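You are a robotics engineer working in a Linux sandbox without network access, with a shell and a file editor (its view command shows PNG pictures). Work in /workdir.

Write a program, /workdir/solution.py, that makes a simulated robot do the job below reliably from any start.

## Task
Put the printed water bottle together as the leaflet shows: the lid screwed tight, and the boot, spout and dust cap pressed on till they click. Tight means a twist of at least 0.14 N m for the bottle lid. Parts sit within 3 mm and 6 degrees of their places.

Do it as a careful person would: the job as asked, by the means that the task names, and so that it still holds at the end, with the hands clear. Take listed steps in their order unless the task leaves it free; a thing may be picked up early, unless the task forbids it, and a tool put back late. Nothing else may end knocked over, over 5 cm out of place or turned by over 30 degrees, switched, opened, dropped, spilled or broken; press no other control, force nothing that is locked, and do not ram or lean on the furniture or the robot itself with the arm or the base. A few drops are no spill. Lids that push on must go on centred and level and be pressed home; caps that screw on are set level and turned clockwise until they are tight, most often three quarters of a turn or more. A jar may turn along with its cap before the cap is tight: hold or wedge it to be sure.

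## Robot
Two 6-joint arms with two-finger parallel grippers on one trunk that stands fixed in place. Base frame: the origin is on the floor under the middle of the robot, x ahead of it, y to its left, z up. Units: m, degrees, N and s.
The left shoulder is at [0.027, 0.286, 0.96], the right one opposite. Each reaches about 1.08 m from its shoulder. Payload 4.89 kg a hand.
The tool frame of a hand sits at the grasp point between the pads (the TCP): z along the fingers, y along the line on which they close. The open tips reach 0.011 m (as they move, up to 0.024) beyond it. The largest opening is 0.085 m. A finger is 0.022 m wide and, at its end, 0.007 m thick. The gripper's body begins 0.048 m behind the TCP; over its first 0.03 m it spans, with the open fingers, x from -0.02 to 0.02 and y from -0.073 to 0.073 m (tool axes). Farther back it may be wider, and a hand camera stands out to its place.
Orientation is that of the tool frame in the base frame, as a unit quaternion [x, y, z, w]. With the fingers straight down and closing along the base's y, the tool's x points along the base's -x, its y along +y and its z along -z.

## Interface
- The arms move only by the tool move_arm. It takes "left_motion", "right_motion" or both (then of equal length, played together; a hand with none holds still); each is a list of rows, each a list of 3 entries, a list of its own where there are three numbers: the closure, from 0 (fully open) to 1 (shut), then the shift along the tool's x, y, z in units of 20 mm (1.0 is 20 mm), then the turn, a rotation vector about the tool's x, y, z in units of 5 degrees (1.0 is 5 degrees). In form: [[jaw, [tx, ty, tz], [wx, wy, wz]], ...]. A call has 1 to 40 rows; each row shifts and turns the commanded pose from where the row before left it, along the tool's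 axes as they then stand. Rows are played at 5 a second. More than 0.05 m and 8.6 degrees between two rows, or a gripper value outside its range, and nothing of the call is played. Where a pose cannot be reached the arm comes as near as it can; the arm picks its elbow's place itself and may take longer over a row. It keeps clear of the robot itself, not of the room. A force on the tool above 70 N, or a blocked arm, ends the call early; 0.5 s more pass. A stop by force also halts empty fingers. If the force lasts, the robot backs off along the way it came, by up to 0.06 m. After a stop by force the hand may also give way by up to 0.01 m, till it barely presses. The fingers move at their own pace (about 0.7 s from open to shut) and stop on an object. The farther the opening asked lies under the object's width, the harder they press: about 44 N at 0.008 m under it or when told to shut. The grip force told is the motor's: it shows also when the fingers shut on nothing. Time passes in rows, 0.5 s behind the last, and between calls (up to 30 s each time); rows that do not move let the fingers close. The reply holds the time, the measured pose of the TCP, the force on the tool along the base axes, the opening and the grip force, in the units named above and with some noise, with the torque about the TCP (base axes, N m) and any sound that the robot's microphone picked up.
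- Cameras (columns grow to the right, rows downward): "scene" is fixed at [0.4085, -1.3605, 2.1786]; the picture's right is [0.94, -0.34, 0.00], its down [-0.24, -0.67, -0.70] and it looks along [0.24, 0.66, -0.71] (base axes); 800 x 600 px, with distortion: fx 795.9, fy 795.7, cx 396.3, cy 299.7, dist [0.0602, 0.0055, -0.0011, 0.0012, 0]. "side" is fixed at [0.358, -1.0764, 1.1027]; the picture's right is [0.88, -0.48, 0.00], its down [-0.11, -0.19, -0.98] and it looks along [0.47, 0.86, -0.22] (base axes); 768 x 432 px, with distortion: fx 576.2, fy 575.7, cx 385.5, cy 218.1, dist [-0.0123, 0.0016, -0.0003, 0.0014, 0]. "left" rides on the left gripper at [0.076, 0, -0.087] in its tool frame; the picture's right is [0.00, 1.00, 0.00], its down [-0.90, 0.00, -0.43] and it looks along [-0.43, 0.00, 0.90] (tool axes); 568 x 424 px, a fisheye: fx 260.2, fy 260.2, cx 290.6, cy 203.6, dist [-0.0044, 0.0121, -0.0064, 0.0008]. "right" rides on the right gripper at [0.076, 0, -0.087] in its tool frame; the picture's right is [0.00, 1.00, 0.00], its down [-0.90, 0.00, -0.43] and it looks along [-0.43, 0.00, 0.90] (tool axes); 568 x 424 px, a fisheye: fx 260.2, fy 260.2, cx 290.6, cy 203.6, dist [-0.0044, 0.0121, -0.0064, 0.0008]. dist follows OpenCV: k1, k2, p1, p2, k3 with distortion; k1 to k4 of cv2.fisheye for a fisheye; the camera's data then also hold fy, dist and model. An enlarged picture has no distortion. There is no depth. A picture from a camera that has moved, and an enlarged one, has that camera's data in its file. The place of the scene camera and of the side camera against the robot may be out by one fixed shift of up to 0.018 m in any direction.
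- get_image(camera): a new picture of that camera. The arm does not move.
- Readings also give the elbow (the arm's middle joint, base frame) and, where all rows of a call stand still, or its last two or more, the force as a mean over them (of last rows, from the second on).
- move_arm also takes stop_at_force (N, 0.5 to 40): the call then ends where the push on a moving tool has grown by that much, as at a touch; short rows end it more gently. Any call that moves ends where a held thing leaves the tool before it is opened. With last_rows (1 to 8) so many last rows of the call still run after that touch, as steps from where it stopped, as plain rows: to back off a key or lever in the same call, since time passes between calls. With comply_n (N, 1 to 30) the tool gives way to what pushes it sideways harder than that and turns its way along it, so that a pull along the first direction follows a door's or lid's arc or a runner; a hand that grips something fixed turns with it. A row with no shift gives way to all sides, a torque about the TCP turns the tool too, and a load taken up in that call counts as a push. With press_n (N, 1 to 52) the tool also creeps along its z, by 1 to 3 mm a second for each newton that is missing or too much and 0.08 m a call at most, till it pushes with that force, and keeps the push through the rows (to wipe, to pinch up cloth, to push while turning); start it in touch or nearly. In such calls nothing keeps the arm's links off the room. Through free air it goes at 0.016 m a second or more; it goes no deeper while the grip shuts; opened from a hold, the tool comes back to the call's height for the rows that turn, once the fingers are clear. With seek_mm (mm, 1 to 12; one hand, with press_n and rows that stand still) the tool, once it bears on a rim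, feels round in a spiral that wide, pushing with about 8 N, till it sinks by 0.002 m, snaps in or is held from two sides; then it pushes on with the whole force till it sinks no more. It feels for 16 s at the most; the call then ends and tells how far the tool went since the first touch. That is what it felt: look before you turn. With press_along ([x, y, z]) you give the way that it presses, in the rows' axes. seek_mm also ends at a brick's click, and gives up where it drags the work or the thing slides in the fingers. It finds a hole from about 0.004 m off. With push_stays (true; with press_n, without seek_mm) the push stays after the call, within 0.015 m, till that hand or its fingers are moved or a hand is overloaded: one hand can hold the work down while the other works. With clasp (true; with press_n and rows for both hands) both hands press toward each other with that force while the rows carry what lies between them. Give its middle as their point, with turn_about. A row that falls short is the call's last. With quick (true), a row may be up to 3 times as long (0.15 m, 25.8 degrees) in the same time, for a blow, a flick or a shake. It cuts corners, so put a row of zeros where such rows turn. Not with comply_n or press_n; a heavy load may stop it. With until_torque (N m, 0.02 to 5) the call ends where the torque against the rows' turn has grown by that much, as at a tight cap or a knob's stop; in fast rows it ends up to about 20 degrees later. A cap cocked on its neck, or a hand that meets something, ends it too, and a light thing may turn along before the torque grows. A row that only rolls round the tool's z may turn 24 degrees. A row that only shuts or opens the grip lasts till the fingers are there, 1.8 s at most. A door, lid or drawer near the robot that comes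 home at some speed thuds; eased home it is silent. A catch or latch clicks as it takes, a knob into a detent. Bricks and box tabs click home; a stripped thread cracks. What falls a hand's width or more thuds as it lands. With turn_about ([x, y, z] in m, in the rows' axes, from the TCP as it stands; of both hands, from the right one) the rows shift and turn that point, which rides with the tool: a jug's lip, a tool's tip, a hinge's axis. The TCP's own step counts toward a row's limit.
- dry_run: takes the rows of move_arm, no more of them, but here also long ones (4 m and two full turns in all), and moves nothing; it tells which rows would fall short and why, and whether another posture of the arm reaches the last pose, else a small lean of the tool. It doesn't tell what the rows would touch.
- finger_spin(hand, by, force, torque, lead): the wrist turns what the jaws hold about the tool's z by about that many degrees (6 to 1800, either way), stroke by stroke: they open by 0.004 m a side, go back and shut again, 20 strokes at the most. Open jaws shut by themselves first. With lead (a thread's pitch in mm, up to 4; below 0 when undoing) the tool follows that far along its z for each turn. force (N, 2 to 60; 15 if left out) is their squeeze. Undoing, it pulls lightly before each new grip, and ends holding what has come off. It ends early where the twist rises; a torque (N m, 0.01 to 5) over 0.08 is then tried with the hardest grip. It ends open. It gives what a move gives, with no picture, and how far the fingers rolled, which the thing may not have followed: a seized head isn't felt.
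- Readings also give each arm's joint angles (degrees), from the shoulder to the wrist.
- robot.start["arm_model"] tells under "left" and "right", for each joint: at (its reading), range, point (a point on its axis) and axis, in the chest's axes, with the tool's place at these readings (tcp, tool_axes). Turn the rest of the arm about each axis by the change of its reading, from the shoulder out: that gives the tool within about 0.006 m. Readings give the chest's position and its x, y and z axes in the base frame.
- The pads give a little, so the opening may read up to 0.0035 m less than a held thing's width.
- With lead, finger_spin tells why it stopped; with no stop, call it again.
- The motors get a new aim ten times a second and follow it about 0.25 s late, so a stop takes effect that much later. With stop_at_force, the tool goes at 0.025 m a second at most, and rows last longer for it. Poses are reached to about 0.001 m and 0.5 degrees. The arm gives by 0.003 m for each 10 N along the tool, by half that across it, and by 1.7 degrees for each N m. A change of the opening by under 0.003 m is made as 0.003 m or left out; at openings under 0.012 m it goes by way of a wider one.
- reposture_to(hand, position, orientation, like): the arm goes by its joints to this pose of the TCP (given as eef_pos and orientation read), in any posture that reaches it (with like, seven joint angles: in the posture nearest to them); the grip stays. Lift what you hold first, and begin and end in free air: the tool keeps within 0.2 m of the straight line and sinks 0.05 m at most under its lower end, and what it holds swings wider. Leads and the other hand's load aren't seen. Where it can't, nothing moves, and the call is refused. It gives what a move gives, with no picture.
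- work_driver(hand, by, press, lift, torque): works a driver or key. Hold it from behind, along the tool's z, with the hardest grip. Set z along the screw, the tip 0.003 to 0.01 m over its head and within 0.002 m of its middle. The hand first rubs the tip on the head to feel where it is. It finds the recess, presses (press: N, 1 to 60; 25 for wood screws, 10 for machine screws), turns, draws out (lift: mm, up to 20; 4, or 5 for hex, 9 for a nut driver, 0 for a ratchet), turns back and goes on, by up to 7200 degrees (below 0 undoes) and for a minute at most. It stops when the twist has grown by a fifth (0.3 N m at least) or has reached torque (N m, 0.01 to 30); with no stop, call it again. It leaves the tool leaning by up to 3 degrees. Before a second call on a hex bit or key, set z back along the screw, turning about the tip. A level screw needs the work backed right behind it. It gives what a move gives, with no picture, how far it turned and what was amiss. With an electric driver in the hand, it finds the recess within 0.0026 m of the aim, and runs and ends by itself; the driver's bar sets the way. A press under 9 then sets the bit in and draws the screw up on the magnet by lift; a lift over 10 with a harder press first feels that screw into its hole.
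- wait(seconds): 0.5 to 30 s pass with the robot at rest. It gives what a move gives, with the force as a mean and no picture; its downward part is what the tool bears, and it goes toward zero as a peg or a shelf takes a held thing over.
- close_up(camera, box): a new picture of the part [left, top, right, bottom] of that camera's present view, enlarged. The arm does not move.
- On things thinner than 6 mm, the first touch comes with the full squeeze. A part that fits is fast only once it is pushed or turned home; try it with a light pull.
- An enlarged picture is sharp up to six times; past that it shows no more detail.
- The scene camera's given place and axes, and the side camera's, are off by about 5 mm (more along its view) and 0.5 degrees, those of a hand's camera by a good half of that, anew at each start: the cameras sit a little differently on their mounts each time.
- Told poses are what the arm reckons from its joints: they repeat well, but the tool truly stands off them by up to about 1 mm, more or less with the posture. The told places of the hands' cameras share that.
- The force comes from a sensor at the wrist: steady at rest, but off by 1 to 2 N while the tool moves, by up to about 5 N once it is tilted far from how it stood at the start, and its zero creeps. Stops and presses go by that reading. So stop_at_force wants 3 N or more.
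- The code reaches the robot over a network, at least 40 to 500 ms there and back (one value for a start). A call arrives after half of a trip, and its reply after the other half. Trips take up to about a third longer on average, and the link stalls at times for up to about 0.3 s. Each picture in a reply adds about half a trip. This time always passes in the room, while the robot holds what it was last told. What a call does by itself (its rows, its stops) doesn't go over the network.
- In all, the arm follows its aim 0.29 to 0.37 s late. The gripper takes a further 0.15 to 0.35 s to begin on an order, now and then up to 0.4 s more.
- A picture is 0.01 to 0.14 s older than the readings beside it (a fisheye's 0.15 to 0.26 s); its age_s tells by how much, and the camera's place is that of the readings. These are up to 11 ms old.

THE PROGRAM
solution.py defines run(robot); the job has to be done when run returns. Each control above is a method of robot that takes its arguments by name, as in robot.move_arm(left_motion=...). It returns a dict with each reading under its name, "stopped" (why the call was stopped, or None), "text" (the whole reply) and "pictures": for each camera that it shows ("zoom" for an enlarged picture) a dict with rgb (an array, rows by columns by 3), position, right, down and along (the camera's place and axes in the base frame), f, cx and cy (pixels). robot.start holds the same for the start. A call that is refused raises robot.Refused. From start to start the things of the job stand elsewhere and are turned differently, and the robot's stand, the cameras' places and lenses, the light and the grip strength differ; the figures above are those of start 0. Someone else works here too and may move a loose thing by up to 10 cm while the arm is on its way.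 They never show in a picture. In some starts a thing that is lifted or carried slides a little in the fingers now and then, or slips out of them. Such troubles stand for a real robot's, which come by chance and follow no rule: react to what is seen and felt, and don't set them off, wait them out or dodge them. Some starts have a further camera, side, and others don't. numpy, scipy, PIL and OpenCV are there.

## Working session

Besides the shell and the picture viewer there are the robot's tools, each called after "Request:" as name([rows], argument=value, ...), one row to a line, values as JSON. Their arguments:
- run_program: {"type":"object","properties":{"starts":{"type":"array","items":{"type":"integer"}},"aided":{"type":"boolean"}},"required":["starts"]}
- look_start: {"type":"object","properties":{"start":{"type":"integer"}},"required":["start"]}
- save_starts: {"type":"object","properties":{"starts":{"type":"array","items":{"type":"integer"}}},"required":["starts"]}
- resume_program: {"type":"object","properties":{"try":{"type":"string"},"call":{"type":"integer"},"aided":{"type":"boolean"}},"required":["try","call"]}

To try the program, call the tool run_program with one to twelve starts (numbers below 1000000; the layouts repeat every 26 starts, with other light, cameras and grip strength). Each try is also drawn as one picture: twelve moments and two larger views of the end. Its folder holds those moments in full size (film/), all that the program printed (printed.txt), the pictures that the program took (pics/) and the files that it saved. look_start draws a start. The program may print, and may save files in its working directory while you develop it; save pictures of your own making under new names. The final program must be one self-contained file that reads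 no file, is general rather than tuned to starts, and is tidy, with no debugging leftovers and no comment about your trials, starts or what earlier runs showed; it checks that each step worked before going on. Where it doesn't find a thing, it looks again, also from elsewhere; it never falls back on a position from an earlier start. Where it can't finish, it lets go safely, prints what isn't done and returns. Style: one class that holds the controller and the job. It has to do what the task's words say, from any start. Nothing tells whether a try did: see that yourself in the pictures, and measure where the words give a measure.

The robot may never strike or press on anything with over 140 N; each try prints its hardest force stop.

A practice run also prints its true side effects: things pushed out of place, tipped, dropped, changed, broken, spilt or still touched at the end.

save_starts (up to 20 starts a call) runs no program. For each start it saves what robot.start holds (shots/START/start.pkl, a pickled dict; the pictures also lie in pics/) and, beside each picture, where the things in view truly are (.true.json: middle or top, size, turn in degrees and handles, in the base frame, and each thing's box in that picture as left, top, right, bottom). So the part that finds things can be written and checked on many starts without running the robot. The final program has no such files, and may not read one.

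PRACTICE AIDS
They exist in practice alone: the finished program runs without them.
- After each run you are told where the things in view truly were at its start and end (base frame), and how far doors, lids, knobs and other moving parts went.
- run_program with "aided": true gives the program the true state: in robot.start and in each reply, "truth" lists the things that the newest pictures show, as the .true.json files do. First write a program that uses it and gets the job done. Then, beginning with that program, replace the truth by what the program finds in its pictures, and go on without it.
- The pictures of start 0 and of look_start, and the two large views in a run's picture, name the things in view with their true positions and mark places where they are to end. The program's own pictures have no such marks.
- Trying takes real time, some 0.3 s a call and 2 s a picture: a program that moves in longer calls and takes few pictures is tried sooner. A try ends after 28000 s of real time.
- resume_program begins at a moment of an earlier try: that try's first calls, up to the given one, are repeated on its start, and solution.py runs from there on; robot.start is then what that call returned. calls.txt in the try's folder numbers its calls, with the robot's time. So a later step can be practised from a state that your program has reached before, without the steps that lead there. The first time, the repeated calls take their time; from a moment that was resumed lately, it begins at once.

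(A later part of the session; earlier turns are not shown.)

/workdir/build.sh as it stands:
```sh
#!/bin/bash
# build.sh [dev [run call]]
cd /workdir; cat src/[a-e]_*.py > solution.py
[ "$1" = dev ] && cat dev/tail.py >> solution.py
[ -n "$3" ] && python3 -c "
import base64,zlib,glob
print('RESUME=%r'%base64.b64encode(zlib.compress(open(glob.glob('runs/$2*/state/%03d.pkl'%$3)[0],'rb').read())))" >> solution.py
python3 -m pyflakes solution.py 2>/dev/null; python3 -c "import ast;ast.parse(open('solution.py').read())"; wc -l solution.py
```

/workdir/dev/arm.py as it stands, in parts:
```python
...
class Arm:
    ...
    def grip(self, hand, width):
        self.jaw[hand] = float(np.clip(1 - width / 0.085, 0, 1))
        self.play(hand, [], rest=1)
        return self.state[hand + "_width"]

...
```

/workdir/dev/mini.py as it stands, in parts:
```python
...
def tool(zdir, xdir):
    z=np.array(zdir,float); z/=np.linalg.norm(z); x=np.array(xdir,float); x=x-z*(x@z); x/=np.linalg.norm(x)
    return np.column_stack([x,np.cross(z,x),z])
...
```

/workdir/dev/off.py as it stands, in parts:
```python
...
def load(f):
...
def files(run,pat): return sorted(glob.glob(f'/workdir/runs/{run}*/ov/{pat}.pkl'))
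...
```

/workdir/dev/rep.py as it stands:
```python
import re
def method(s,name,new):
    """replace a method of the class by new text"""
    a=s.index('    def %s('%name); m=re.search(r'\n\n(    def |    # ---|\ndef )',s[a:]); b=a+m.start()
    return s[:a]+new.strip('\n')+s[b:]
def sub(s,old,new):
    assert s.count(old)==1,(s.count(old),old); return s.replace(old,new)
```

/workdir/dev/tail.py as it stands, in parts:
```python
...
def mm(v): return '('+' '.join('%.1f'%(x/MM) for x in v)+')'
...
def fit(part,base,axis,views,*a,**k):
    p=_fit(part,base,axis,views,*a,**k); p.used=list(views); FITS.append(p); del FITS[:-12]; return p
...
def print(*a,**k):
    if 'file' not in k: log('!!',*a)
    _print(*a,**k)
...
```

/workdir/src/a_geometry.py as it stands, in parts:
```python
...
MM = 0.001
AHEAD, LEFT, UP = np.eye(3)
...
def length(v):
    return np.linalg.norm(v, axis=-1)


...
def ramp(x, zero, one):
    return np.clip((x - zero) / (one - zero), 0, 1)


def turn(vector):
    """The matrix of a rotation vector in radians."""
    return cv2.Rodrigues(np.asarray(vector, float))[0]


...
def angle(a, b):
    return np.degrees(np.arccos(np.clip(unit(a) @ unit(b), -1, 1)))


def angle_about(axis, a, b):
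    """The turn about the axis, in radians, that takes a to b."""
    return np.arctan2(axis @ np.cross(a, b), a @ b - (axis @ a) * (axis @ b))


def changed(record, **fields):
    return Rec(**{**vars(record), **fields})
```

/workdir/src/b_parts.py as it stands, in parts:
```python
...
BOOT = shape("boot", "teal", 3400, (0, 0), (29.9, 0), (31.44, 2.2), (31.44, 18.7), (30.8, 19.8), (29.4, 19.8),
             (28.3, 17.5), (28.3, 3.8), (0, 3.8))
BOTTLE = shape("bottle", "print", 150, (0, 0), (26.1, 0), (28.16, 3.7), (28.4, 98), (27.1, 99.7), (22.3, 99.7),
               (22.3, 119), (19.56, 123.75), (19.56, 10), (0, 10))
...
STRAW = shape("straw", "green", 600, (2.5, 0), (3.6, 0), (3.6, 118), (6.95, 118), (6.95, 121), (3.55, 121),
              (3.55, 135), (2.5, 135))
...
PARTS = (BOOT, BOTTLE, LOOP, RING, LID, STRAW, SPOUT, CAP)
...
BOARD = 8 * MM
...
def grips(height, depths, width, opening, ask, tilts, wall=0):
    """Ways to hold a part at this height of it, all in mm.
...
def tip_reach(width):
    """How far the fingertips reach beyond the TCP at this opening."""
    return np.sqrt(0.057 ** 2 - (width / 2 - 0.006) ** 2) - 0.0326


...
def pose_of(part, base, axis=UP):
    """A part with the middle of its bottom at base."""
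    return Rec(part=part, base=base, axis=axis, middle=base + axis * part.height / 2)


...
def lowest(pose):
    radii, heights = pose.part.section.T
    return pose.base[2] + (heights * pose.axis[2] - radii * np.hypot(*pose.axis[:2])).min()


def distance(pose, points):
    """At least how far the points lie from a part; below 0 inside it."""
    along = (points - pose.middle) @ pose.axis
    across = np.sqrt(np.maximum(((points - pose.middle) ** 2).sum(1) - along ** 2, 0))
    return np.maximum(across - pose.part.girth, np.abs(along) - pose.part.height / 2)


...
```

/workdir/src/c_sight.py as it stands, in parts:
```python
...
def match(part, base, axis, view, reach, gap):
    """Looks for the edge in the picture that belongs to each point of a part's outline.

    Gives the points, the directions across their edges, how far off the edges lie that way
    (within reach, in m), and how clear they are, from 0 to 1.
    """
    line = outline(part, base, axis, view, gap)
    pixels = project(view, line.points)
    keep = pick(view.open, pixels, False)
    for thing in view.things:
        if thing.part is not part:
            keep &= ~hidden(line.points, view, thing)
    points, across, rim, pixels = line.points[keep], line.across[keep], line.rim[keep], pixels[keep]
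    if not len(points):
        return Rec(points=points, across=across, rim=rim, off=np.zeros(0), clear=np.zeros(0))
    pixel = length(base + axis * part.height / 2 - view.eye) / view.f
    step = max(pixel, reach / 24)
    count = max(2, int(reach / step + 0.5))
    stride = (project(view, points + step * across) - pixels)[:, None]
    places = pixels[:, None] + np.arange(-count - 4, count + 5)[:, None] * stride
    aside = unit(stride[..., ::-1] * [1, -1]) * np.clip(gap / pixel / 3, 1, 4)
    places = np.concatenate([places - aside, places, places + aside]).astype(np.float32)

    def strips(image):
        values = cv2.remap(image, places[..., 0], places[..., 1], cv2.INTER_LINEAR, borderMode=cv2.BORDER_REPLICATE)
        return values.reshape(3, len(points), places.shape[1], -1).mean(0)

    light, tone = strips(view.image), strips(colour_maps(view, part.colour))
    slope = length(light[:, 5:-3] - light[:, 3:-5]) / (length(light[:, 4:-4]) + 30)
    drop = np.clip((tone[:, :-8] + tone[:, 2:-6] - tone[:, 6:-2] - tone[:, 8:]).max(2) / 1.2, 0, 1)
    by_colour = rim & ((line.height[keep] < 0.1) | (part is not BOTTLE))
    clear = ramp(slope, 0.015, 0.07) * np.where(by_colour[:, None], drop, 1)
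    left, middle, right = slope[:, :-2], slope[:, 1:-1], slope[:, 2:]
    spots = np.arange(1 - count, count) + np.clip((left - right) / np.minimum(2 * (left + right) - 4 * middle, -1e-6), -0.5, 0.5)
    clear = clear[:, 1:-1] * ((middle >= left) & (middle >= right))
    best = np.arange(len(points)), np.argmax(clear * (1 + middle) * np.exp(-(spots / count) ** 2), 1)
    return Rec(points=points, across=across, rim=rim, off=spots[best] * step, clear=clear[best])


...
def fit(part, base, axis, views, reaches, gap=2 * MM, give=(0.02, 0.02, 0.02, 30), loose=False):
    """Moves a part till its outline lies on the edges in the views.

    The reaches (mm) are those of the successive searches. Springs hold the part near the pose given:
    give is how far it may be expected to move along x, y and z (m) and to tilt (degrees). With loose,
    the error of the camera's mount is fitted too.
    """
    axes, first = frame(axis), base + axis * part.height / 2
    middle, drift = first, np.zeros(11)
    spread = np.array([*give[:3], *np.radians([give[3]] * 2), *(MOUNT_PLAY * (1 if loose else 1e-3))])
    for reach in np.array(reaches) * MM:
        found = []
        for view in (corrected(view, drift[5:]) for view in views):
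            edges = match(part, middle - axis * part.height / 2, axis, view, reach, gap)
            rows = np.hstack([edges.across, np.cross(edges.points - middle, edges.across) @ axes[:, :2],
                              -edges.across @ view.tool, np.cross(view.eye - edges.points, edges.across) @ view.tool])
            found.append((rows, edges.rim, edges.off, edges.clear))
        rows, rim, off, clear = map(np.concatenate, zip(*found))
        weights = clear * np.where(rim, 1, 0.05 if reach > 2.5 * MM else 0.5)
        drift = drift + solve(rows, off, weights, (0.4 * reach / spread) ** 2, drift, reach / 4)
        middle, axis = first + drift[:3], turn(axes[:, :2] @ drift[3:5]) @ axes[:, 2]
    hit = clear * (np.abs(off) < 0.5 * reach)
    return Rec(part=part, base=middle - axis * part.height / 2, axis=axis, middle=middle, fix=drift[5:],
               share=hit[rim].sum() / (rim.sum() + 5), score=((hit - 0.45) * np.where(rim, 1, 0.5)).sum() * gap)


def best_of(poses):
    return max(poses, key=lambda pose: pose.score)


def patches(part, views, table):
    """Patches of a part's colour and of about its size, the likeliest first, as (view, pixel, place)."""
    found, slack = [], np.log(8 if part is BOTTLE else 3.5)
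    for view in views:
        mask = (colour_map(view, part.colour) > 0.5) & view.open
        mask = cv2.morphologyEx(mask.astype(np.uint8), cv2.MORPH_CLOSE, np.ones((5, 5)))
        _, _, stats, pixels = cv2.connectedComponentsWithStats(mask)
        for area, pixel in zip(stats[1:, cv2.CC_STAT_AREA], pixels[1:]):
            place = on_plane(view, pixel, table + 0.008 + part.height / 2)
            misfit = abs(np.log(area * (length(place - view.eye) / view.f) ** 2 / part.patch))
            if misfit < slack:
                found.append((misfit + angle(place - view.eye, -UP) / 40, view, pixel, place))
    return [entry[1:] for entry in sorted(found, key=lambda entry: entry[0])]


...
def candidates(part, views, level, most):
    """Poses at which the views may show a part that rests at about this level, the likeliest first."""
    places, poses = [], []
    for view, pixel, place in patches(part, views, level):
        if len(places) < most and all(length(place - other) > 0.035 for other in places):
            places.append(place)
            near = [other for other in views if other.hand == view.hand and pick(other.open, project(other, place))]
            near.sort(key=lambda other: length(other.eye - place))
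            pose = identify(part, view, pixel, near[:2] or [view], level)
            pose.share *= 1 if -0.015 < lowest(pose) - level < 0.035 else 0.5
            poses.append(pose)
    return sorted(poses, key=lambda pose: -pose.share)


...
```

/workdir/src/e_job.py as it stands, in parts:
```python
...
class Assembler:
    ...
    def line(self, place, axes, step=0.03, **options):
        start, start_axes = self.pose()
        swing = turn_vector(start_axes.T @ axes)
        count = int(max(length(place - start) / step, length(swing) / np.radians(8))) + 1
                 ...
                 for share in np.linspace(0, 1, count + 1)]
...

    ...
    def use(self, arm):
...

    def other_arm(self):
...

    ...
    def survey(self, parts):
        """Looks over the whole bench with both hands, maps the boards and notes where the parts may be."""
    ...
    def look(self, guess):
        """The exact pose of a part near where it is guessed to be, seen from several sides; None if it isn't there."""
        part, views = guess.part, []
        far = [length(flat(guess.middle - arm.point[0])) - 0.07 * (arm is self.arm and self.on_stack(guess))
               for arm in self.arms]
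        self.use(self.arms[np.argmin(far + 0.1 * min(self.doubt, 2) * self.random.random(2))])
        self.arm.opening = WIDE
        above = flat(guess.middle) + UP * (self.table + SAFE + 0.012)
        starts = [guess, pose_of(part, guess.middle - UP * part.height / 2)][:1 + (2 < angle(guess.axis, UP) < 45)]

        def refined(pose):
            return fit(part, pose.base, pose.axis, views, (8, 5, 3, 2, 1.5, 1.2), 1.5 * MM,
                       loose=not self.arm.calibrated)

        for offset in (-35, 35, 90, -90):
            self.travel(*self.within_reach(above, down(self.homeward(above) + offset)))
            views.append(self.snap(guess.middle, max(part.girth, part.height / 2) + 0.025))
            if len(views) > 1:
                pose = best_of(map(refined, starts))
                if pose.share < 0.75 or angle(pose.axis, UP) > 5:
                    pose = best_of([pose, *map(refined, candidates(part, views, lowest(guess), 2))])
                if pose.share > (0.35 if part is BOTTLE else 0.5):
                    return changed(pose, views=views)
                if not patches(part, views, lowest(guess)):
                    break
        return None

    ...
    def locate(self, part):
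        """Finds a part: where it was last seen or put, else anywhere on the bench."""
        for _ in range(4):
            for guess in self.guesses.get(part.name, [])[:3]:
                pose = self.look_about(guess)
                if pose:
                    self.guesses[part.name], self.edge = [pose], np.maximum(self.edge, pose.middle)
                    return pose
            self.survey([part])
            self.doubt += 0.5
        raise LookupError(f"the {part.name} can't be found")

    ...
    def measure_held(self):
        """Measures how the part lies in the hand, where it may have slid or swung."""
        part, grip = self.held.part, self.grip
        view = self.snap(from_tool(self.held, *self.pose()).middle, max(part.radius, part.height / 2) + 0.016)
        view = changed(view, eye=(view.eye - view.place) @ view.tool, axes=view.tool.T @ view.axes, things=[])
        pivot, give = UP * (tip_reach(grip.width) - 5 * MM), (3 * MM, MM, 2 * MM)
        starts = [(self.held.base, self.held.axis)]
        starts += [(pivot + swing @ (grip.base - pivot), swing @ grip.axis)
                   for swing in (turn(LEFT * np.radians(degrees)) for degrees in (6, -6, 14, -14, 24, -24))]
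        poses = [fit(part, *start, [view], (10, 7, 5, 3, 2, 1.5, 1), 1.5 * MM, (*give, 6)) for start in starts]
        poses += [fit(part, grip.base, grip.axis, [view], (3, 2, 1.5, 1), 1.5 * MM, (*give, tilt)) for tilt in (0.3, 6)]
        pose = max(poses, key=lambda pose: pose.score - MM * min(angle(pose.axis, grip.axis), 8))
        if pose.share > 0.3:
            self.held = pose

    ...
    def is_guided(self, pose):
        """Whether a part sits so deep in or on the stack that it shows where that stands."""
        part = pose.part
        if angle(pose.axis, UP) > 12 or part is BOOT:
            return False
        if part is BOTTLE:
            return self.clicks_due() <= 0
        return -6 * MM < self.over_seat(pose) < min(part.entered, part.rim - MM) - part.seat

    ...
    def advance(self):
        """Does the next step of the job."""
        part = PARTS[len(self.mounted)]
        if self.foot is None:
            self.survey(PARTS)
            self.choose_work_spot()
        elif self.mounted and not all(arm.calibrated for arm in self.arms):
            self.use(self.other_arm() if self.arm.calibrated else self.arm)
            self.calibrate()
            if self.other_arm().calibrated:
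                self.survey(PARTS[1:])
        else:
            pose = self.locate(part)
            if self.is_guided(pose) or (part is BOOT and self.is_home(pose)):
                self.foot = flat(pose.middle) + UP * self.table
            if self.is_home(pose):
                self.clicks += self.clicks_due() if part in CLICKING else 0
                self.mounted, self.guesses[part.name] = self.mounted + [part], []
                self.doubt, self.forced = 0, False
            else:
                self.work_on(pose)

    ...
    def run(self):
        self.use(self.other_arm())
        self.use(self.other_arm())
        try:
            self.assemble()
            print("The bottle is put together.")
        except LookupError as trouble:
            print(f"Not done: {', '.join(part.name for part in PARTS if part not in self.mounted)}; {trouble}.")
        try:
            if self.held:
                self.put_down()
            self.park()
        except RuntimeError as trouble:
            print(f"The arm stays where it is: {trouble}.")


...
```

View /workdir/m1.png

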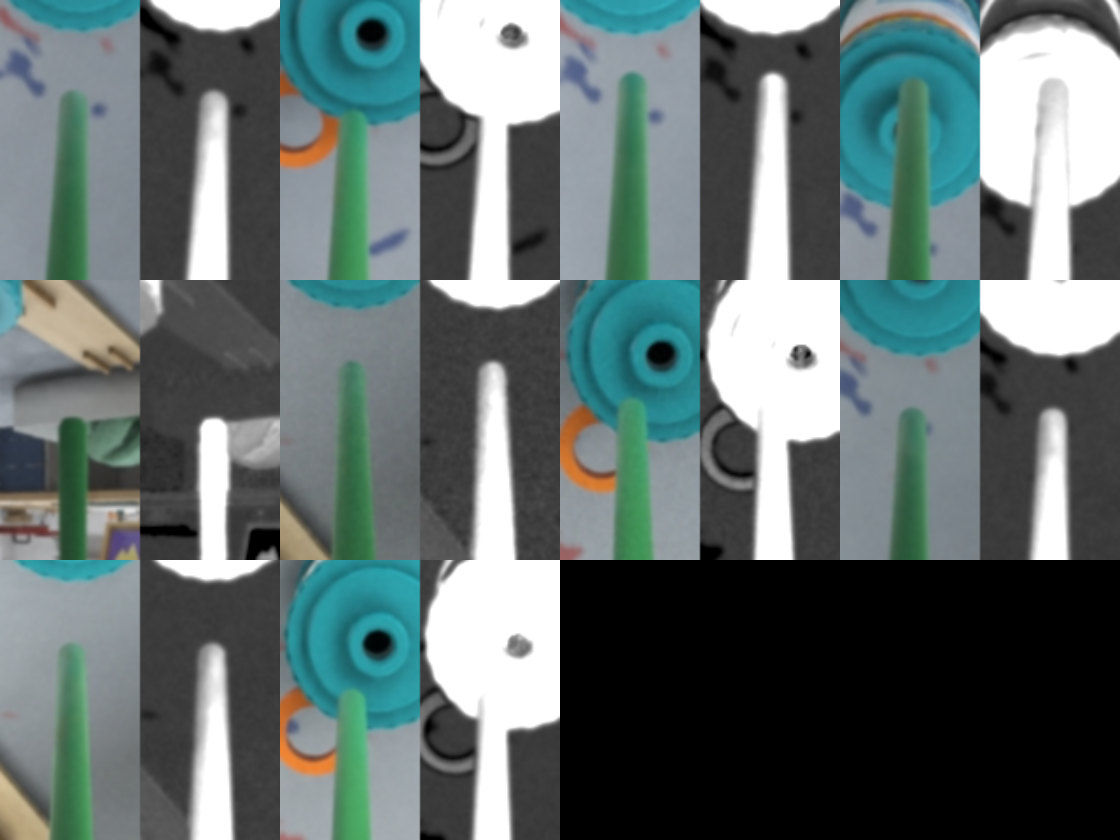

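```bash
cd /workdir; cat > dev/t2.py <<'E'
exec(open('/workdir/dev/off.py').read())
for f in files('033','*_held_straw'):
    p,V=load(f); view=V[0]; grip=STRAW.grips[0]; part=STRAW
    print(f[14:])
    pivot, give = UP * (tip_reach(grip.width) - 5 * MM), (3 * MM, MM, 2 * MM)
    starts = [(pivot + swing @ (grip.base - pivot), swing @ grip.axis) for swing in (turn(LEFT * np.radians(degrees)) for degrees in (0,6, -6))]
    poses = [fit(part, *start, [view], (10, 7, 5, 3, 2, 1.5, 1), 1.5 * MM, (*give, 6)) for start in starts]
    poses += [fit(part, grip.base, grip.axis, [view], (3, 2, 1.5, 1), 1.5 * MM, (*give, tilt)) for tilt in (0.3, 6)]
    for q in poses:
        e=match(part,q.base,q.axis,view,MM,1.5*MM); h=(e.points-q.base)@q.axis
        print('  ',mm(q.base),'%.1f sh %.2f sc %.1f'%(angle(q.axis,grip.axis),q.share,q.score/MM),'n',len(h),e.rim.sum(),'tip',e.clear[h<MM].round(1),(e.off[h<MM]/MM).round(1),'side off %.2f'%(np.median(e.off[e.rim&(h>MM)])/MM))
E
python3 dev/t2.py
```

```text
033_start0/ov/266_held_straw.pkl
   (-0.0 -0.1 147.0) 0.3 sh 0.64 sc 31.6 n 102 65 tip [1. 1. 1. 1. 1. 1. 1. 1. 1.] [-0.2 -0.1  0.   0.   0.1  0.  -0.   0.  -0. ] side off -0.37
   (3.0 -0.1 146.4) 1.4 sh 0.37 sc 2.3 n 104 66 tip [0. 0. 0. 0. 0. 0. 0. 0. 0.] [-0.9 -0.9 -0.9 -0.9 -0.9 -0.9  0.  -0.9 -0.9] side off -0.40
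   (-14.0 0.1 146.6) 5.5 sh 0.84 sc 46.6 n 105 67 tip [1.  1.  0.1 0.  0.  0.  0.9 1.  1. ] [-0.   0.  -0.6 -0.7  0.8 -0.9  0.6  0.1 -0.3] side off -0.06
   (0.2 -0.1 146.2) 0.2 sh 0.63 sc 30.0 n 102 65 tip [1. 1. 1. 1. 1. 1. 1. 1. 1.] [-0.1 -0.1  0.   0.1  0.1  0.1 -0.   0.  -0. ] side off -0.39
   (-0.0 -0.1 147.0) 0.3 sh 0.64 sc 31.6 n 102 65 tip [1. 1. 1. 1. 1. 1. 1. 1. 1.] [-0.2 -0.1  0.   0.   0.1  0.  -0.   0.  -0. ] side off -0.38
033_start0/ov/311_held_straw.pkl
   (2.0 -0.4 146.8) 1.3 sh 0.75 sc 41.2 n 102 65 tip [0.4 0.4 0.4 0.3 0.3 0.2 0.2 0.1 0.1] [ 0.1  0.1 -0.  -0.  -0.  -0.1 -0.1 -0.1  0.1] side off -0.01
   (16.4 0.2 146.9) 8.3 sh 0.49 sc 16.3 n 105 66 tip [1.  0.1 0.  0.  0.  0.  0.  0.  0.1] [ 0.2  0.5 -0.5 -0.6 -0.5 -0.5 -0.9 -0.5  0. ] side off -0.27
   (-1.0 -0.4 146.5) 0.1 sh 0.75 sc 40.6 n 100 64 tip [0.  0.  0.  0.  0.2 0.5 0.  0.2 0. ] [-0.5 -0.5 -0.9 -0.9  0.3  0.4 -0.5 -0.4 -0.6] side off 0.03
   (-0.2 -0.4 145.9) 0.1 sh 0.74 sc 41.5 n 100 64 tip [0.  0.  0.  0.  0.1 0.5 0.4 0.  0. ] [-0.9 -0.9 -0.9 -0.5  0.3  0.4 -0.6 -0.9 -0.9] side off 0.01
   (1.9 -0.4 146.8) 1.3 sh 0.75 sc 41.3 n 102 65 tip [0.4 0.4 0.4 0.3 0.3 0.2 0.2 0.1 0.1] [ 0.1  0.1 -0.  -0.  -0.  -0.1 -0.1 -0.1  0.1] side off -0.01
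033_start11/ov/265_held_straw.pkl
   (0.3 -0.2 148.1) 0.3 sh 0.90 sc 59.3 n 107 68 tip [1. 1. 1. 1. 1. 1. 1. 1. 1.] [-0.  0.  0.  0.  0.  0.  0. -0. -0.] side off -0.17
   (12.9 1.3 146.9) 5.9 sh 0.44 sc 12.5 n 115 76 tip [0.  0.1 0.6 0.4 0.  0.  0.  0.  0.  0. ] [-0.6 -0.3 -0.1  0.1 -0.2 -0.5 -0.5 -0.5 -0.5 -0.9] side off -0.43
   (-6.1 -0.6 147.5) 2.7 sh 0.81 sc 45.5 n 103 66 tip [1.  0.7 0.  0.  0.  0.1 0.3 1.  1. ] [ 0.3  0.  -0.5 -0.5 -0.7  0.3 -0.7  0.6  0.2] side off -0.08
   (0.4 -0.2 147.5) 0.1 sh 0.93 sc 62.7 n 105 68 tip [1. 1. 1. 1. 1. 1. 1. 1. 1.] [-0.   0.   0.1  0.   0.1  0.1  0.  -0.  -0. ] side off -0.18
   (0.3 -0.2 148.1) 0.3 sh 0.90 sc 59.3 n 107 68 tip [1. 1. 1. 1. 1. 1. 1. 1. 1.] [-0.1  0.   0.  -0.   0.   0.   0.  -0.  -0. ] side off -0.17
033_start26/ov/254_held_straw.pkl
   (-1.1 0.2 146.9) 0.3 sh 0.67 sc 35.1 n 106 68 tip [1.  1.  1.  1.  1.  1.  1.  1.  0.9] [-0.1 -0.1 -0.1 -0.   0.   0.1  0.1  0.1  0. ] side off -0.32
   (7.6 0.8 146.7) 3.7 sh 0.41 sc 10.9 n 113 73 tip [0. 0. 0. 0. 0. 0. 0. 0. 0.] [-0.9 -0.9 -0.5 -0.9 -0.5 -0.7 -0.9 -0.5 -0.5] side off -0.53
   (-14.5 -0.0 146.5) 5.9 sh 0.84 sc 45.5 n 103 66 tip [1.  0.9 0.  0.  0.  0.  0.7 0.9 1. ] [-0.2  0.3 -0.6 -0.6 -0.9 -0.6  0.7  0.2 -0.1] side off -0.14
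   (-1.3 0.1 147.6) 0.2 sh 0.69 sc 38.1 n 106 68 tip [1.  1.  1.  1.  1.  1.  1.  1.  0.9] [-0.1 -0.1 -0.1 -0.  -0.   0.   0.   0.  -0. ] side off -0.15
   (-1.1 0.2 146.8) 0.3 sh 0.68 sc 35.9 n 105 68 tip [1.  1.  1.  1.  1.  1.  1.  1.  0.9] [-0.2 -0.1 -0.1 -0.   0.   0.1  0.1  0.1  0. ] side off -0.36
033_start26/ov/303_held_straw.pkl
   (0.1 -0.1 147.2) 0.6 sh 0.79 sc 48.2 n 105 67 tip [0.6 0.6 0.6 0.5 0.4 0.3 0.2 0.1 0.1] [ 0.1  0.  -0.   0.  -0.  -0.1 -0.  -0.   0. ] side off -0.03
   (13.4 0.5 147.8) 7.1 sh 0.52 sc 20.2 n 105 67 tip [1.  0.7 0.  0.  0.  0.1 0.  0.  0. ] [ 0.1  0.1 -0.5 -0.5 -0.5  0.4 -0.9 -0.9 -0.5] side off -0.31
   (-1.5 -0.2 147.2) 0.2 sh 0.78 sc 46.9 n 106 67 tip [0.6 0.6 0.  0.  0.  0.  0.  0.1 0.1] [ 0.4  0.9 -0.5 -0.5 -0.5 -0.5 -0.5  0.4  0.1] side off -0.00
   (0.2 -0.1 146.1) 0.2 sh 0.79 sc 47.6 n 103 66 tip [0.7 0.7 0.5 0.4 0.3 0.2 0.2 0.1 0.1] [0.1 0.1 0.2 0.3 0.2 0.2 0.1 0.1 0.1] side off -0.04
   (0.1 -0.1 147.2) 0.6 sh 0.79 sc 49.0 n 105 67 tip [0.6 0.6 0.6 0.5 0.4 0.3 0.2 0.1 0.1] [ 0.1  0.  -0.   0.  -0.  -0.1 -0.  -0.   0. ] side off -0.03
```

```bash
cd /workdir; python3 - <<'E'
exec(open('dev/rep.py').read())
s=open('src/c_sight.py').read()
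s=sub(s,'''    Gives the points, the directions across their edges, how far off the edges lie that way
    (within reach, in m), and how clear they are, from 0 to 1.
''','''    Gives the points, the directions across their edges, how far off the edges lie that way
    (within reach, in m), how clear they are, from 0 to 1, and how much each of them counts.
''')
s=sub(s,'''    points, across, rim, pixels = line.points[keep], line.across[keep], line.rim[keep], pixels[keep]
    if not len(points):
        return Rec(points=points, across=across, rim=rim, off=np.zeros(0), clear=np.zeros(0))
''','''    line, pixels = Rec(**{name: values[keep] for name, values in vars(line).items()}), pixels[keep]
    points, across, rim = line.points, line.across, line.rim
    tip = max(1, part.height / part.radius / 3)         # the few points on a slender part's end count more
    weight = np.where(rim, 1, 0.5) * np.where(line.height < MM, tip, 1)
    if not len(points):
        return changed(line, off=np.zeros(0), clear=np.zeros(0), weight=weight)
''')
s=sub(s,"(line.height[keep] < 0.1)","(line.height < 0.1)")
s=sub(s,"    return Rec(points=points, across=across, rim=rim, off=spots[best] * step, clear=clear[best])","    return changed(line, off=spots[best] * step, clear=clear[best], weight=weight)")
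s=sub(s,"found.append((rows, edges.rim, edges.off, edges.clear))","found.append((rows, edges.rim, edges.off, edges.clear, edges.weight))")
s=sub(s,"rows, rim, off, clear = map(","rows, rim, off, clear, weight = map(")
s=sub(s,"weights = clear * np.where(rim, 1, 0.05 if reach > 2.5 * MM else 0.5)","weights = clear * weight * np.where(rim | (reach < 2.6 * MM), 1, 0.1)")
s=sub(s,"((hit - 0.45) * np.where(rim, 1, 0.5)).sum()","((hit - 0.45) * weight).sum()")
s=sub(s,"""    spots = np.arange(1 - count, count) + np.clip((left - right) / np.minimum(2 * (left + right) - 4 * middle, -1e-6), -0.5, 0.5)
""","""    peak = (left - right) / np.minimum(2 * (left + right) - 4 * middle, -1e-6)
    spots = np.arange(1 - count, count) + np.clip(peak, -0.5, 0.5)
""")
open('src/c_sight.py','w').write(s)
E
python3 dev/t2.py | cut -c1-50
cat > dev/t3.py <<'E'
exec(open('/workdir/dev/off.py').read())
for f in files('03[123]','*_look_bottle'):
    try: p,V=load(f)
    except Exception as e: print(f,repr(e)[:40]); continue
    if p.true is None: continue
    q=fit(BOTTLE,p.base,p.axis,V,(3,2,1.5,1.2),1.5*MM)
    print(f[14:],len(V),p.tilt,mm(q.middle-p.true),'%.1f sh %.2f sc %.0f'%(angle(q.axis,UP),q.share,q.score/MM),end=' | ')
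    if p.tilt<5:
        q=fit(BOTTLE,p.true-UP*BOTTLE.height/2,UP,V,(8,5,3,2,1.5,1.2),1.5*MM); print(mm(q.middle-p.true),'%.1f sh %.2f sc %.0f'%(angle(q.axis,UP),q.share,q.score/MM),end='')
    print()
E
python3 dev/t3.py
```

```text
033_start0/ov/266_held_straw.pkl
   (-0.1 -0.1 147.2) 0.4 sh 0.63 sc 70.8 n 102 65 
   (2.6 -0.1 146.4) 1.3 sh 0.37 sc -31.0 n 104 66 
   (-13.8 0.0 146.9) 5.4 sh 0.85 sc 54.4 n 107 68 
   (0.2 -0.1 146.3) 0.2 sh 0.58 sc 66.2 n 102 65 t
   (-0.1 -0.1 147.2) 0.4 sh 0.63 sc 70.8 n 102 65 
033_start0/ov/311_held_straw.pkl
   (1.9 -0.4 146.8) 1.3 sh 0.76 sc 27.8 n 102 65 t
   (18.6 0.3 146.8) 9.4 sh 0.47 sc -10.4 n 105 66 
   (-4.7 -0.7 145.8) 1.9 sh 0.77 sc 26.4 n 101 65 
   (2.7 -0.4 143.8) 0.5 sh 0.77 sc 26.4 n 102 65 t
   (1.9 -0.4 146.8) 1.3 sh 0.75 sc 27.6 n 102 65 t
033_start11/ov/265_held_straw.pkl
   (0.3 -0.2 148.2) 0.3 sh 0.90 sc 100.0 n 107 68 
   (13.0 1.2 146.9) 5.9 sh 0.44 sc -17.6 n 115 76 
   (-5.6 -0.6 147.7) 2.4 sh 0.85 sc 45.3 n 103 66 
   (0.5 -0.2 147.5) 0.2 sh 0.93 sc 103.4 n 105 68 
   (0.3 -0.2 148.1) 0.3 sh 0.90 sc 102.4 n 111 71 
033_start26/ov/254_held_straw.pkl
   (-1.2 0.1 147.2) 0.3 sh 0.68 sc 75.0 n 105 68 t
   (6.5 0.7 146.8) 3.3 sh 0.43 sc -20.5 n 114 73 t
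   (-13.3 0.1 146.5) 5.5 sh 0.83 sc 41.8 n 103 65 
   (-1.4 0.1 147.6) 0.2 sh 0.73 sc 83.2 n 105 68 t
   (-1.1 0.1 146.8) 0.3 sh 0.68 sc 75.5 n 105 68 t
033_start26/ov/303_held_straw.pkl
   (0.1 -0.1 147.2) 0.6 sh 0.79 sc 43.1 n 104 67 t
   (13.5 0.5 147.5) 7.1 sh 0.50 sc -1.1 n 105 67 t
   (-0.0 -0.1 147.7) 0.7 sh 0.78 sc 35.2 n 106 67 
   (0.5 -0.1 145.9) 0.3 sh 0.79 sc 43.9 n 103 66 t
   (0.1 -0.1 147.2) 0.6 sh 0.79 sc 43.8 n 104 67 t
031_start3/ov/098_look_bottle.pkl 2 90 (0.5 -0.2 -0.6) 91.6 sh 0.80 sc 299 | 
031_start3/ov/112_look_bottle.pkl 2 0 (0.8 -0.0 -0.4) 0.2 sh 0.82 sc 303 | (0.8 -0.0 -0.4) 0.2 sh 0.82 sc 303
031_start3/ov/143_look_bottle.pkl 2 0 (1.0 -0.4 -0.8) 0.6 sh 0.67 sc 179 | (1.0 -0.4 -0.8) 0.6 sh 0.67 sc 179
032_start26/ov/087_look_bottle.pkl 2 0 (0.1 -1.2 -2.1) 0.1 sh 0.89 sc 360 | (0.1 -1.2 -2.1) 0.1 sh 0.89 sc 360
032_start26/ov/114_look_bottle.pkl 2 0 (-0.9 -0.7 -1.9) 0.4 sh 0.73 sc 196 | (-0.9 -0.7 -1.9) 0.4 sh 0.73 sc 196
032_start26/ov/142_look_bottle.pkl 2 0 (-0.5 -0.9 -1.8) 0.4 sh 0.62 sc 168 | (-0.5 -0.9 -1.9) 0.5 sh 0.62 sc 168
032_start26/ov/150_look_bottle.pkl 2 0 (-0.7 -1.0 -2.4) 0.7 sh 0.55 sc 128 | (-0.7 -1.0 -2.4) 0.7 sh 0.56 sc 130
032_start26/ov/158_look_bottle.pkl 2 0 (-0.7 -0.9 -1.7) 0.5 sh 0.62 sc 160 | (-0.7 -0.9 -1.7) 0.5 sh 0.62 sc 160
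032_start3/ov/087_look_bottle.pkl 2 90 (0.5 -1.0 0.4) 87.0 sh 0.92 sc 347 | 
032_start3/ov/101_look_bottle.pkl 2 0 (0.3 0.3 -0.9) 0.1 sh 0.82 sc 316 | (0.3 0.3 -0.9) 0.1 sh 0.82 sc 317
032_start3/ov/138_look_bottle.pkl 2 0 (0.5 0.5 -0.7) 0.4 sh 0.74 sc 207 | (0.5 0.5 -0.7) 0.4 sh 0.74 sc 205
033_start0/ov/098_look_bottle.pkl 2 0 (-4.4 -1.3 -3.8) 6.5 sh 0.47 sc -11 | (1.1 -0.8 -0.5) 0.1 sh 0.91 sc 338
033_start0/ov/126_look_bottle.pkl 2 0 (0.8 -0.1 -0.4) 0.5 sh 0.70 sc 191 | (0.8 -0.1 -0.4) 0.5 sh 0.71 sc 192
033_start0/ov/170_look_bottle.pkl 2 0 (0.3 -0.4 -0.2) 0.5 sh 0.71 sc 173 | (0.3 -0.4 -0.2) 0.5 sh 0.71 sc 173
033_start11/ov/098_look_bottle.pkl 2 90 (0.7 -0.4 -0.0) 90.0 sh 0.81 sc 319 | 
033_start11/ov/114_look_bottle.pkl 2 0 (1.1 -0.1 -0.8) 0.2 sh 0.82 sc 275 | (1.1 -0.1 -0.8) 0.2 sh 0.82 sc 275
033_start11/ov/142_look_bottle.pkl 2 0 (0.6 -0.1 -0.8) 0.4 sh 0.75 sc 200 | (0.6 -0.1 -0.8) 0.4 sh 0.75 sc 200
033_start26/ov/098_look_bottle.pkl 2 0 (-0.1 -1.4 -2.0) 0.1 sh 0.89 sc 348 | (-0.1 -1.4 -2.0) 0.1 sh 0.89 sc 349
033_start26/ov/125_look_bottle.pkl 2 0 (-1.1 -1.6 -1.4) 0.4 sh 0.72 sc 185 | (-1.1 -1.6 -1.4) 0.4 sh 0.72 sc 185
```

```bash
cd /workdir; cat > dev/t2.py <<'E'
exec(open('/workdir/dev/off.py').read())
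for f in files('03[23]','*_held_cap')+files('033','*_held_lid')+files('033','*_held_spout')+files('033','*_held_bottle'):
    p,V=load(f); view=V[0]; part=p.part
    grip=min(part.grips,key=lambda g:length(g.base-p.base)+angle(g.axis,p.axis)*.0005)
    pivot, give = UP * (tip_reach(grip.width) - 5 * MM), (3 * MM, MM, 2 * MM)
    starts = [(pivot + swing @ (grip.base - pivot), swing @ grip.axis) for swing in (turn(LEFT * np.radians(degrees)) for degrees in (0,6, -6,14,-14))]
    poses = [fit(part, *start, [view], (10, 7, 5, 3, 2, 1.5, 1), 1.5 * MM, (*give, 6)) for start in starts]
    poses += [fit(part, grip.base, grip.axis, [view], (3, 2, 1.5, 1), 1.5 * MM, (*give, tilt)) for tilt in (0.3, 6)]
    nom=angle(view.tool@grip.axis,UP)
    print(f[14:-4],grip.tilt,'nom %.0f true'%nom,p.tilt,'|',' '.join('%.1f/%.0f'%(np.degrees(angle_about(LEFT,grip.axis,q.axis)),q.score/MM) for q in poses),mm(poses[-2].base-grip.base))
E
python3 dev/t2.py
```

```text
032_start3/ov/508_held_cap 0 nom 0 true 0 | -5.2/50 -4.1/52 -6.9/43 -2.9/53 -9.1/43 -0.1/48 -5.3/50 (-1.1 0.1 1.6)
033_start0/ov/371_held_cap -15 nom 12 true 12 | -5.1/51 -3.9/51 -7.1/54 -2.6/48 -8.9/47 -0.1/40 -5.2/52 (-1.3 0.1 0.7)
033_start0/ov/392_held_cap 0 nom 0 true 0 | -5.9/57 -4.3/58 -7.2/59 -3.2/63 -8.4/48 -0.1/59 -5.6/57 (-0.9 -0.2 2.1)
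033_start11/ov/339_held_cap 0 nom 0 true 0 | -4.0/54 -3.1/56 -5.0/55 -2.1/57 -6.6/52 -0.1/57 -4.0/53 (-0.2 -0.3 1.0)
033_start26/ov/354_held_cap 0 nom 3 true 12 | 2.8/44 3.9/43 1.8/46 8.1/37 -2.9/44 0.0/46 2.8/44 (2.1 -0.3 0.8)
033_start26/ov/375_held_cap 0 nom 0 true 0 | -5.8/37 -3.9/31 -7.9/37 -1.7/32 -9.8/34 -0.0/26 -5.1/36 (-1.2 0.5 1.4)
033_start0/ov/215_held_lid 0 nom 1 true 0 | -0.2/70 -0.2/70 -0.2/70 -0.1/71 -0.3/69 -0.1/71 -0.2/70 (-0.0 -0.3 0.1)
033_start11/ov/215_held_lid 0 nom 0 true 1 | -0.3/74 -0.3/72 -0.5/77 -0.3/73 -0.6/76 -0.1/69 -0.4/76 (-0.8 -0.5 0.6)
033_start26/ov/203_held_lid 0 nom 0 true 0 | -0.7/64 -0.6/61 -0.8/64 -0.5/63 -1.0/66 -0.1/62 -0.6/62 (0.6 -0.1 -0.4)
033_start0/ov/343_held_spout 0 nom 0 true 0 | -0.0/64 0.1/65 -0.2/63 0.2/66 -0.3/65 -0.0/63 -0.0/64 (-1.5 0.0 -0.3)
033_start11/ov/295_held_spout 0 nom 0 true 0 | 0.2/56 0.3/56 0.1/57 0.5/57 -0.1/56 0.0/57 0.2/57 (0.2 -0.2 -0.4)
033_start26/ov/330_held_spout 0 nom 0 true 1 | -0.0/60 0.1/60 -0.1/60 0.3/62 -0.3/61 -0.0/60 -0.0/60 (-0.4 -0.2 -0.1)
033_start0/ov/111_held_bottle 0 nom 0 true 7 | 7.7/142 4.0/49 -3.8/33 22.7/-47 -8.1/15 0.1/5 2.5/30 (-0.2 -0.2 -0.4)
033_start11/ov/105_held_bottle 45 nom 90 true 90 | -1.0/4 3.2/-15 -6.0/-12 11.1/-42 -10.8/-0 0.1/-6 0.7/-8 (-0.5 -0.1 1.0)
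033_start11/ov/126_held_bottle 0 nom 0 true 0 | 0.3/139 0.3/139 -2.7/44 23.3/-51 -8.9/27 0.1/121 0.3/139 (0.5 0.2 -0.6)
033_start26/ov/111_held_bottle 0 nom 0 true 0 | 0.3/138 0.2/138 -6.6/17 24.6/-57 -9.6/18 0.1/119 0.3/138 (-1.0 -0.5 -0.5)
```

```bash
cd /workdir; python3 - <<'E'
exec(open('dev/rep.py').read())
s=open('src/c_sight.py').read()
s=sub(s,'''def patches(part''','''def refine(pose, views, loose):
    """The exact pose near a rough one. Where the outline fits badly, it is tried from poses round about."""
    def fitted(base, axis):
        return fit(pose.part, base, axis, views, (8, 5, 3, 2, 1.5, 1.2), 1.5 * MM, loose=loose)

    best = fitted(pose.base, pose.axis)
    if 2 < angle(best.axis, UP) < 45:
        best = best_of([best, fitted(best.base, UP), fitted(best.middle - UP * pose.part.height / 2, UP)])
    for shift in np.vstack([np.eye(3), -np.eye(3)]) * 8 * MM:
        if 0.2 < best.share < 0.65:
            best = best_of([best, fitted(best.base + shift, UP if angle(best.axis, UP) < 8 else best.axis)])
    return best


def patches(part''')
s=sub(s,"pose.share *= 1 if -0.015 < lowest(pose) - level < 0.035 else 0.5","pose.share *= 1 - 0.5 * ramp(abs(lowest(pose) - level - BOARD), 0.014, 0.028)")
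open('src/c_sight.py','w').write(s)
s=open('src/e_job.py').read()
s=sub(s,'''        starts = [guess, pose_of(part, guess.middle - UP * part.height / 2)][:1 + (2 < angle(guess.axis, UP) < 45)]

        def refined(pose):
            return fit(part, pose.base, pose.axis, views, (8, 5, 3, 2, 1.5, 1.2), 1.5 * MM,
                       loose=not self.arm.calibrated)

''','''        loose = not self.arm.calibrated
''')
s=sub(s,"pose = best_of(map(refined, starts))","pose = refine(guess, views, loose)")
s=sub(s,"pose = best_of([pose, *map(refined, candidates(part, views, lowest(guess), 2))])","""others = candidates(part, views, lowest(guess), 2)
                    pose = best_of([pose, *(refine(other, views, loose) for other in others)])""")
s=sub(s,"pose.score - MM * min(angle","pose.score - 3 * MM * min(angle")
s=sub(s,"if angle(pose.axis, UP) > 12 or part is BOOT:","if angle(pose.axis, UP) > 12 or part in (BOOT, STRAW):")
s=sub(s,'''                if pose:
                    self.guesses[part.name], self.edge''','''                if pose:
                    for name, others in self.guesses.items():
                        self.guesses[name] = [other for other in others if distance(pose, other.middle[None]) > 0.01]
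                    self.guesses[part.name], self.edge''')
s=sub(s,'''        if self.foot is None:
            self.survey(PARTS)''','''        if self.foot is None:
            self.use(self.other_arm())
            self.survey(PARTS)''')
s=sub(s,'''        self.use(self.other_arm())
        self.use(self.other_arm())
        try:''','''        try:''')
open('src/e_job.py','w').write(s)
E
cat > dev/t3.py <<'E'
exec(open('/workdir/dev/off.py').read())
rng=np.random.default_rng(0)
for f in files('033','*_look_*'):
    try: p,V=load(f)
    except Exception as e: print(f,repr(e)[:40]); continue
    if p.true is None or length(p.middle-p.true)>.03: continue
    t=time.time(); q=refine(p,V,False); t=time.time()-t
    if length(q.middle-p.true)>2.5*MM or abs(angle(q.axis,UP)-p.tilt)>2 or length(q.middle-p.middle)>MM:
        print(f[14:],len(V),p.tilt,'was',mm(p.middle-p.true),'%.1f'%angle(p.axis,UP),mm(q.middle-p.true),'%.1f sh %.2f sc %.0f t %.1f'%(angle(q.axis,UP),q.share,q.score/MM,t))
E
python3 dev/t3.py; python3 - <<'E'
import pickle,glob,numpy as np
for f in sorted(glob.glob('/workdir/shots/*/start.pkl'),key=lambda s:int(s.split('/')[-2])):
    d=pickle.load(open(f,'rb')); print(f.split('/')[-2],np.round(d['left_eef_pos'],2),np.round(d['right_eef_pos'],2),np.round(d['chest position'],2))
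E
```

```text
033_start0/ov/021_look_boot.pkl 2 0 was (-0.1 -0.1 1.2) 0.1 (-1.9 -1.1 0.2) 5.6 sh 0.66 sc 219 t 0.2
033_start0/ov/098_look_bottle.pkl 2 0 was (-4.3 -1.3 -4.0) 6.4 (1.1 -0.8 -0.5) 0.1 sh 0.91 sc 338 t 0.2
033_start0/ov/130_look_loop.pkl 2 0 was (2.2 -1.0 -3.3) 0.7 (2.2 -1.0 -3.3) 0.7 sh 0.87 sc 344 t 0.1
033_start0/ov/327_look_straw.pkl 2 0 was (1.0 0.4 -1.1) 0.5 (2.2 0.4 -1.4) 1.7 sh 0.77 sc 54 t 0.0
033_start11/ov/022_look_boot.pkl 2 0 was (1.4 -0.1 2.5) 0.2 (1.4 -0.1 2.5) 0.2 sh 0.99 sc 483 t 0.1
033_start11/ov/031_look_boot.pkl 2 0 was (1.1 -0.2 2.7) 0.3 (1.1 -0.2 2.7) 0.3 sh 0.98 sc 469 t 0.1
033_start11/ov/046_look_boot.pkl 2 0 was (0.6 -0.1 2.7) 0.3 (0.6 -0.1 2.7) 0.3 sh 0.98 sc 444 t 0.1
033_start26/ov/129_look_loop.pkl 2 0 was (0.1 -2.0 -2.4) 1.0 (0.1 -2.0 -2.4) 1.0 sh 0.89 sc 383 t 0.1
033_start26/ov/155_look_loop.pkl 2 0 was (-0.1 -1.4 -1.0) 6.7 (-0.1 -1.4 -1.0) 6.7 sh 0.84 sc 179 t 0.1
033_start26/ov/314_look_straw.pkl 2 0 was (2.3 2.6 -2.1) 4.2 (3.3 1.6 -1.9) 4.5 sh 0.75 sc 54 t 0.1
0 [0.54 0.17 1.02] [ 0.4  -0.61  1.02] [-0.    0.    0.96]
1 [0.54 0.13 1.09] [ 0.69 -0.29  1.02] [0.   0.   0.96]
2 [0.71 0.3  1.02] [ 0.59 -0.15  1.08] [ 0.   -0.    0.96]
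3 [0.54 0.35 1.01] [ 0.43 -0.58  0.98] [-0.    0.    0.96]
4 [0.66 0.27 1.06] [ 0.63 -0.33  1.  ] [ 0.   -0.    0.96]
5 [0.6  0.3  1.09] [ 0.66 -0.21  1.04] [0.   0.   0.96]
6 [0.65 0.15 1.  ] [ 0.55 -0.39  0.99] [0.   0.   0.96]
7 [0.65 0.3  1.08] [ 0.38 -0.63  1.08] [ 0.   -0.    0.96]
8 [0.51 0.31 1.05] [ 0.57 -0.25  1.07] [ 0.   -0.    0.96]
9 [0.59 0.3  1.08] [ 0.59 -0.23  1.01] [-0.   -0.    0.96]
10 [0.57 0.28 1.01] [ 0.42 -0.62  0.99] [-0.   -0.    0.96]
11 [0.64 0.37 0.99] [ 0.56 -0.24  1.01] [ 0.   -0.    0.96]
12 [0.66 0.27 1.04] [ 0.65 -0.22  1.03] [ 0.   -0.    0.96]
26 [0.68 0.23 0.99] [ 0.63 -0.32  1.05] [0.   0.   0.96]
27 [0.55 0.13 1.07] [ 0.67 -0.3   1.07] [-0.    0.    0.96]
28 [0.64 0.38 1.04] [ 0.63 -0.15  1.04] [-0.    0.    0.96]
29 [0.53 0.28 1.  ] [ 0.42 -0.58  1.14] [-0.    0.    0.96]
30 [0.6  0.21 1.  ] [ 0.41 -0.61  1.01] [0.   0.   0.96]
31 [0.62 0.33 0.98] [ 0.41 -0.62  1.03] [-0.    0.    0.96]
32 [0.54 0.16 0.99] [ 0.55 -0.35  1.08] [-0.   -0.    0.96]
33 [0.62 0.18 1.06] [ 0.6  -0.26  1.05] [-0.    0.    0.96]
34 [0.56 0.35 1.05] [ 0.58 -0.22  1.02] [ 0.   -0.    0.96]
35 [0.64 0.31 1.02] [ 0.65 -0.28  0.98] [-0.   -0.    0.96]
36 [0.59 0.25 1.03] [ 0.57 -0.24  1.05] [0.   0.   0.96]
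37 [0.66 0.33 1.05] [ 0.54 -0.14  1.07] [-0.    0.    0.96]
38 [0.52 0.2  1.01] [ 0.68 -0.23  0.98] [ 0.   -0.    0.96]
```

```bash
cd /workdir; ./build.sh dev
```

```text
1400 solution.py
```

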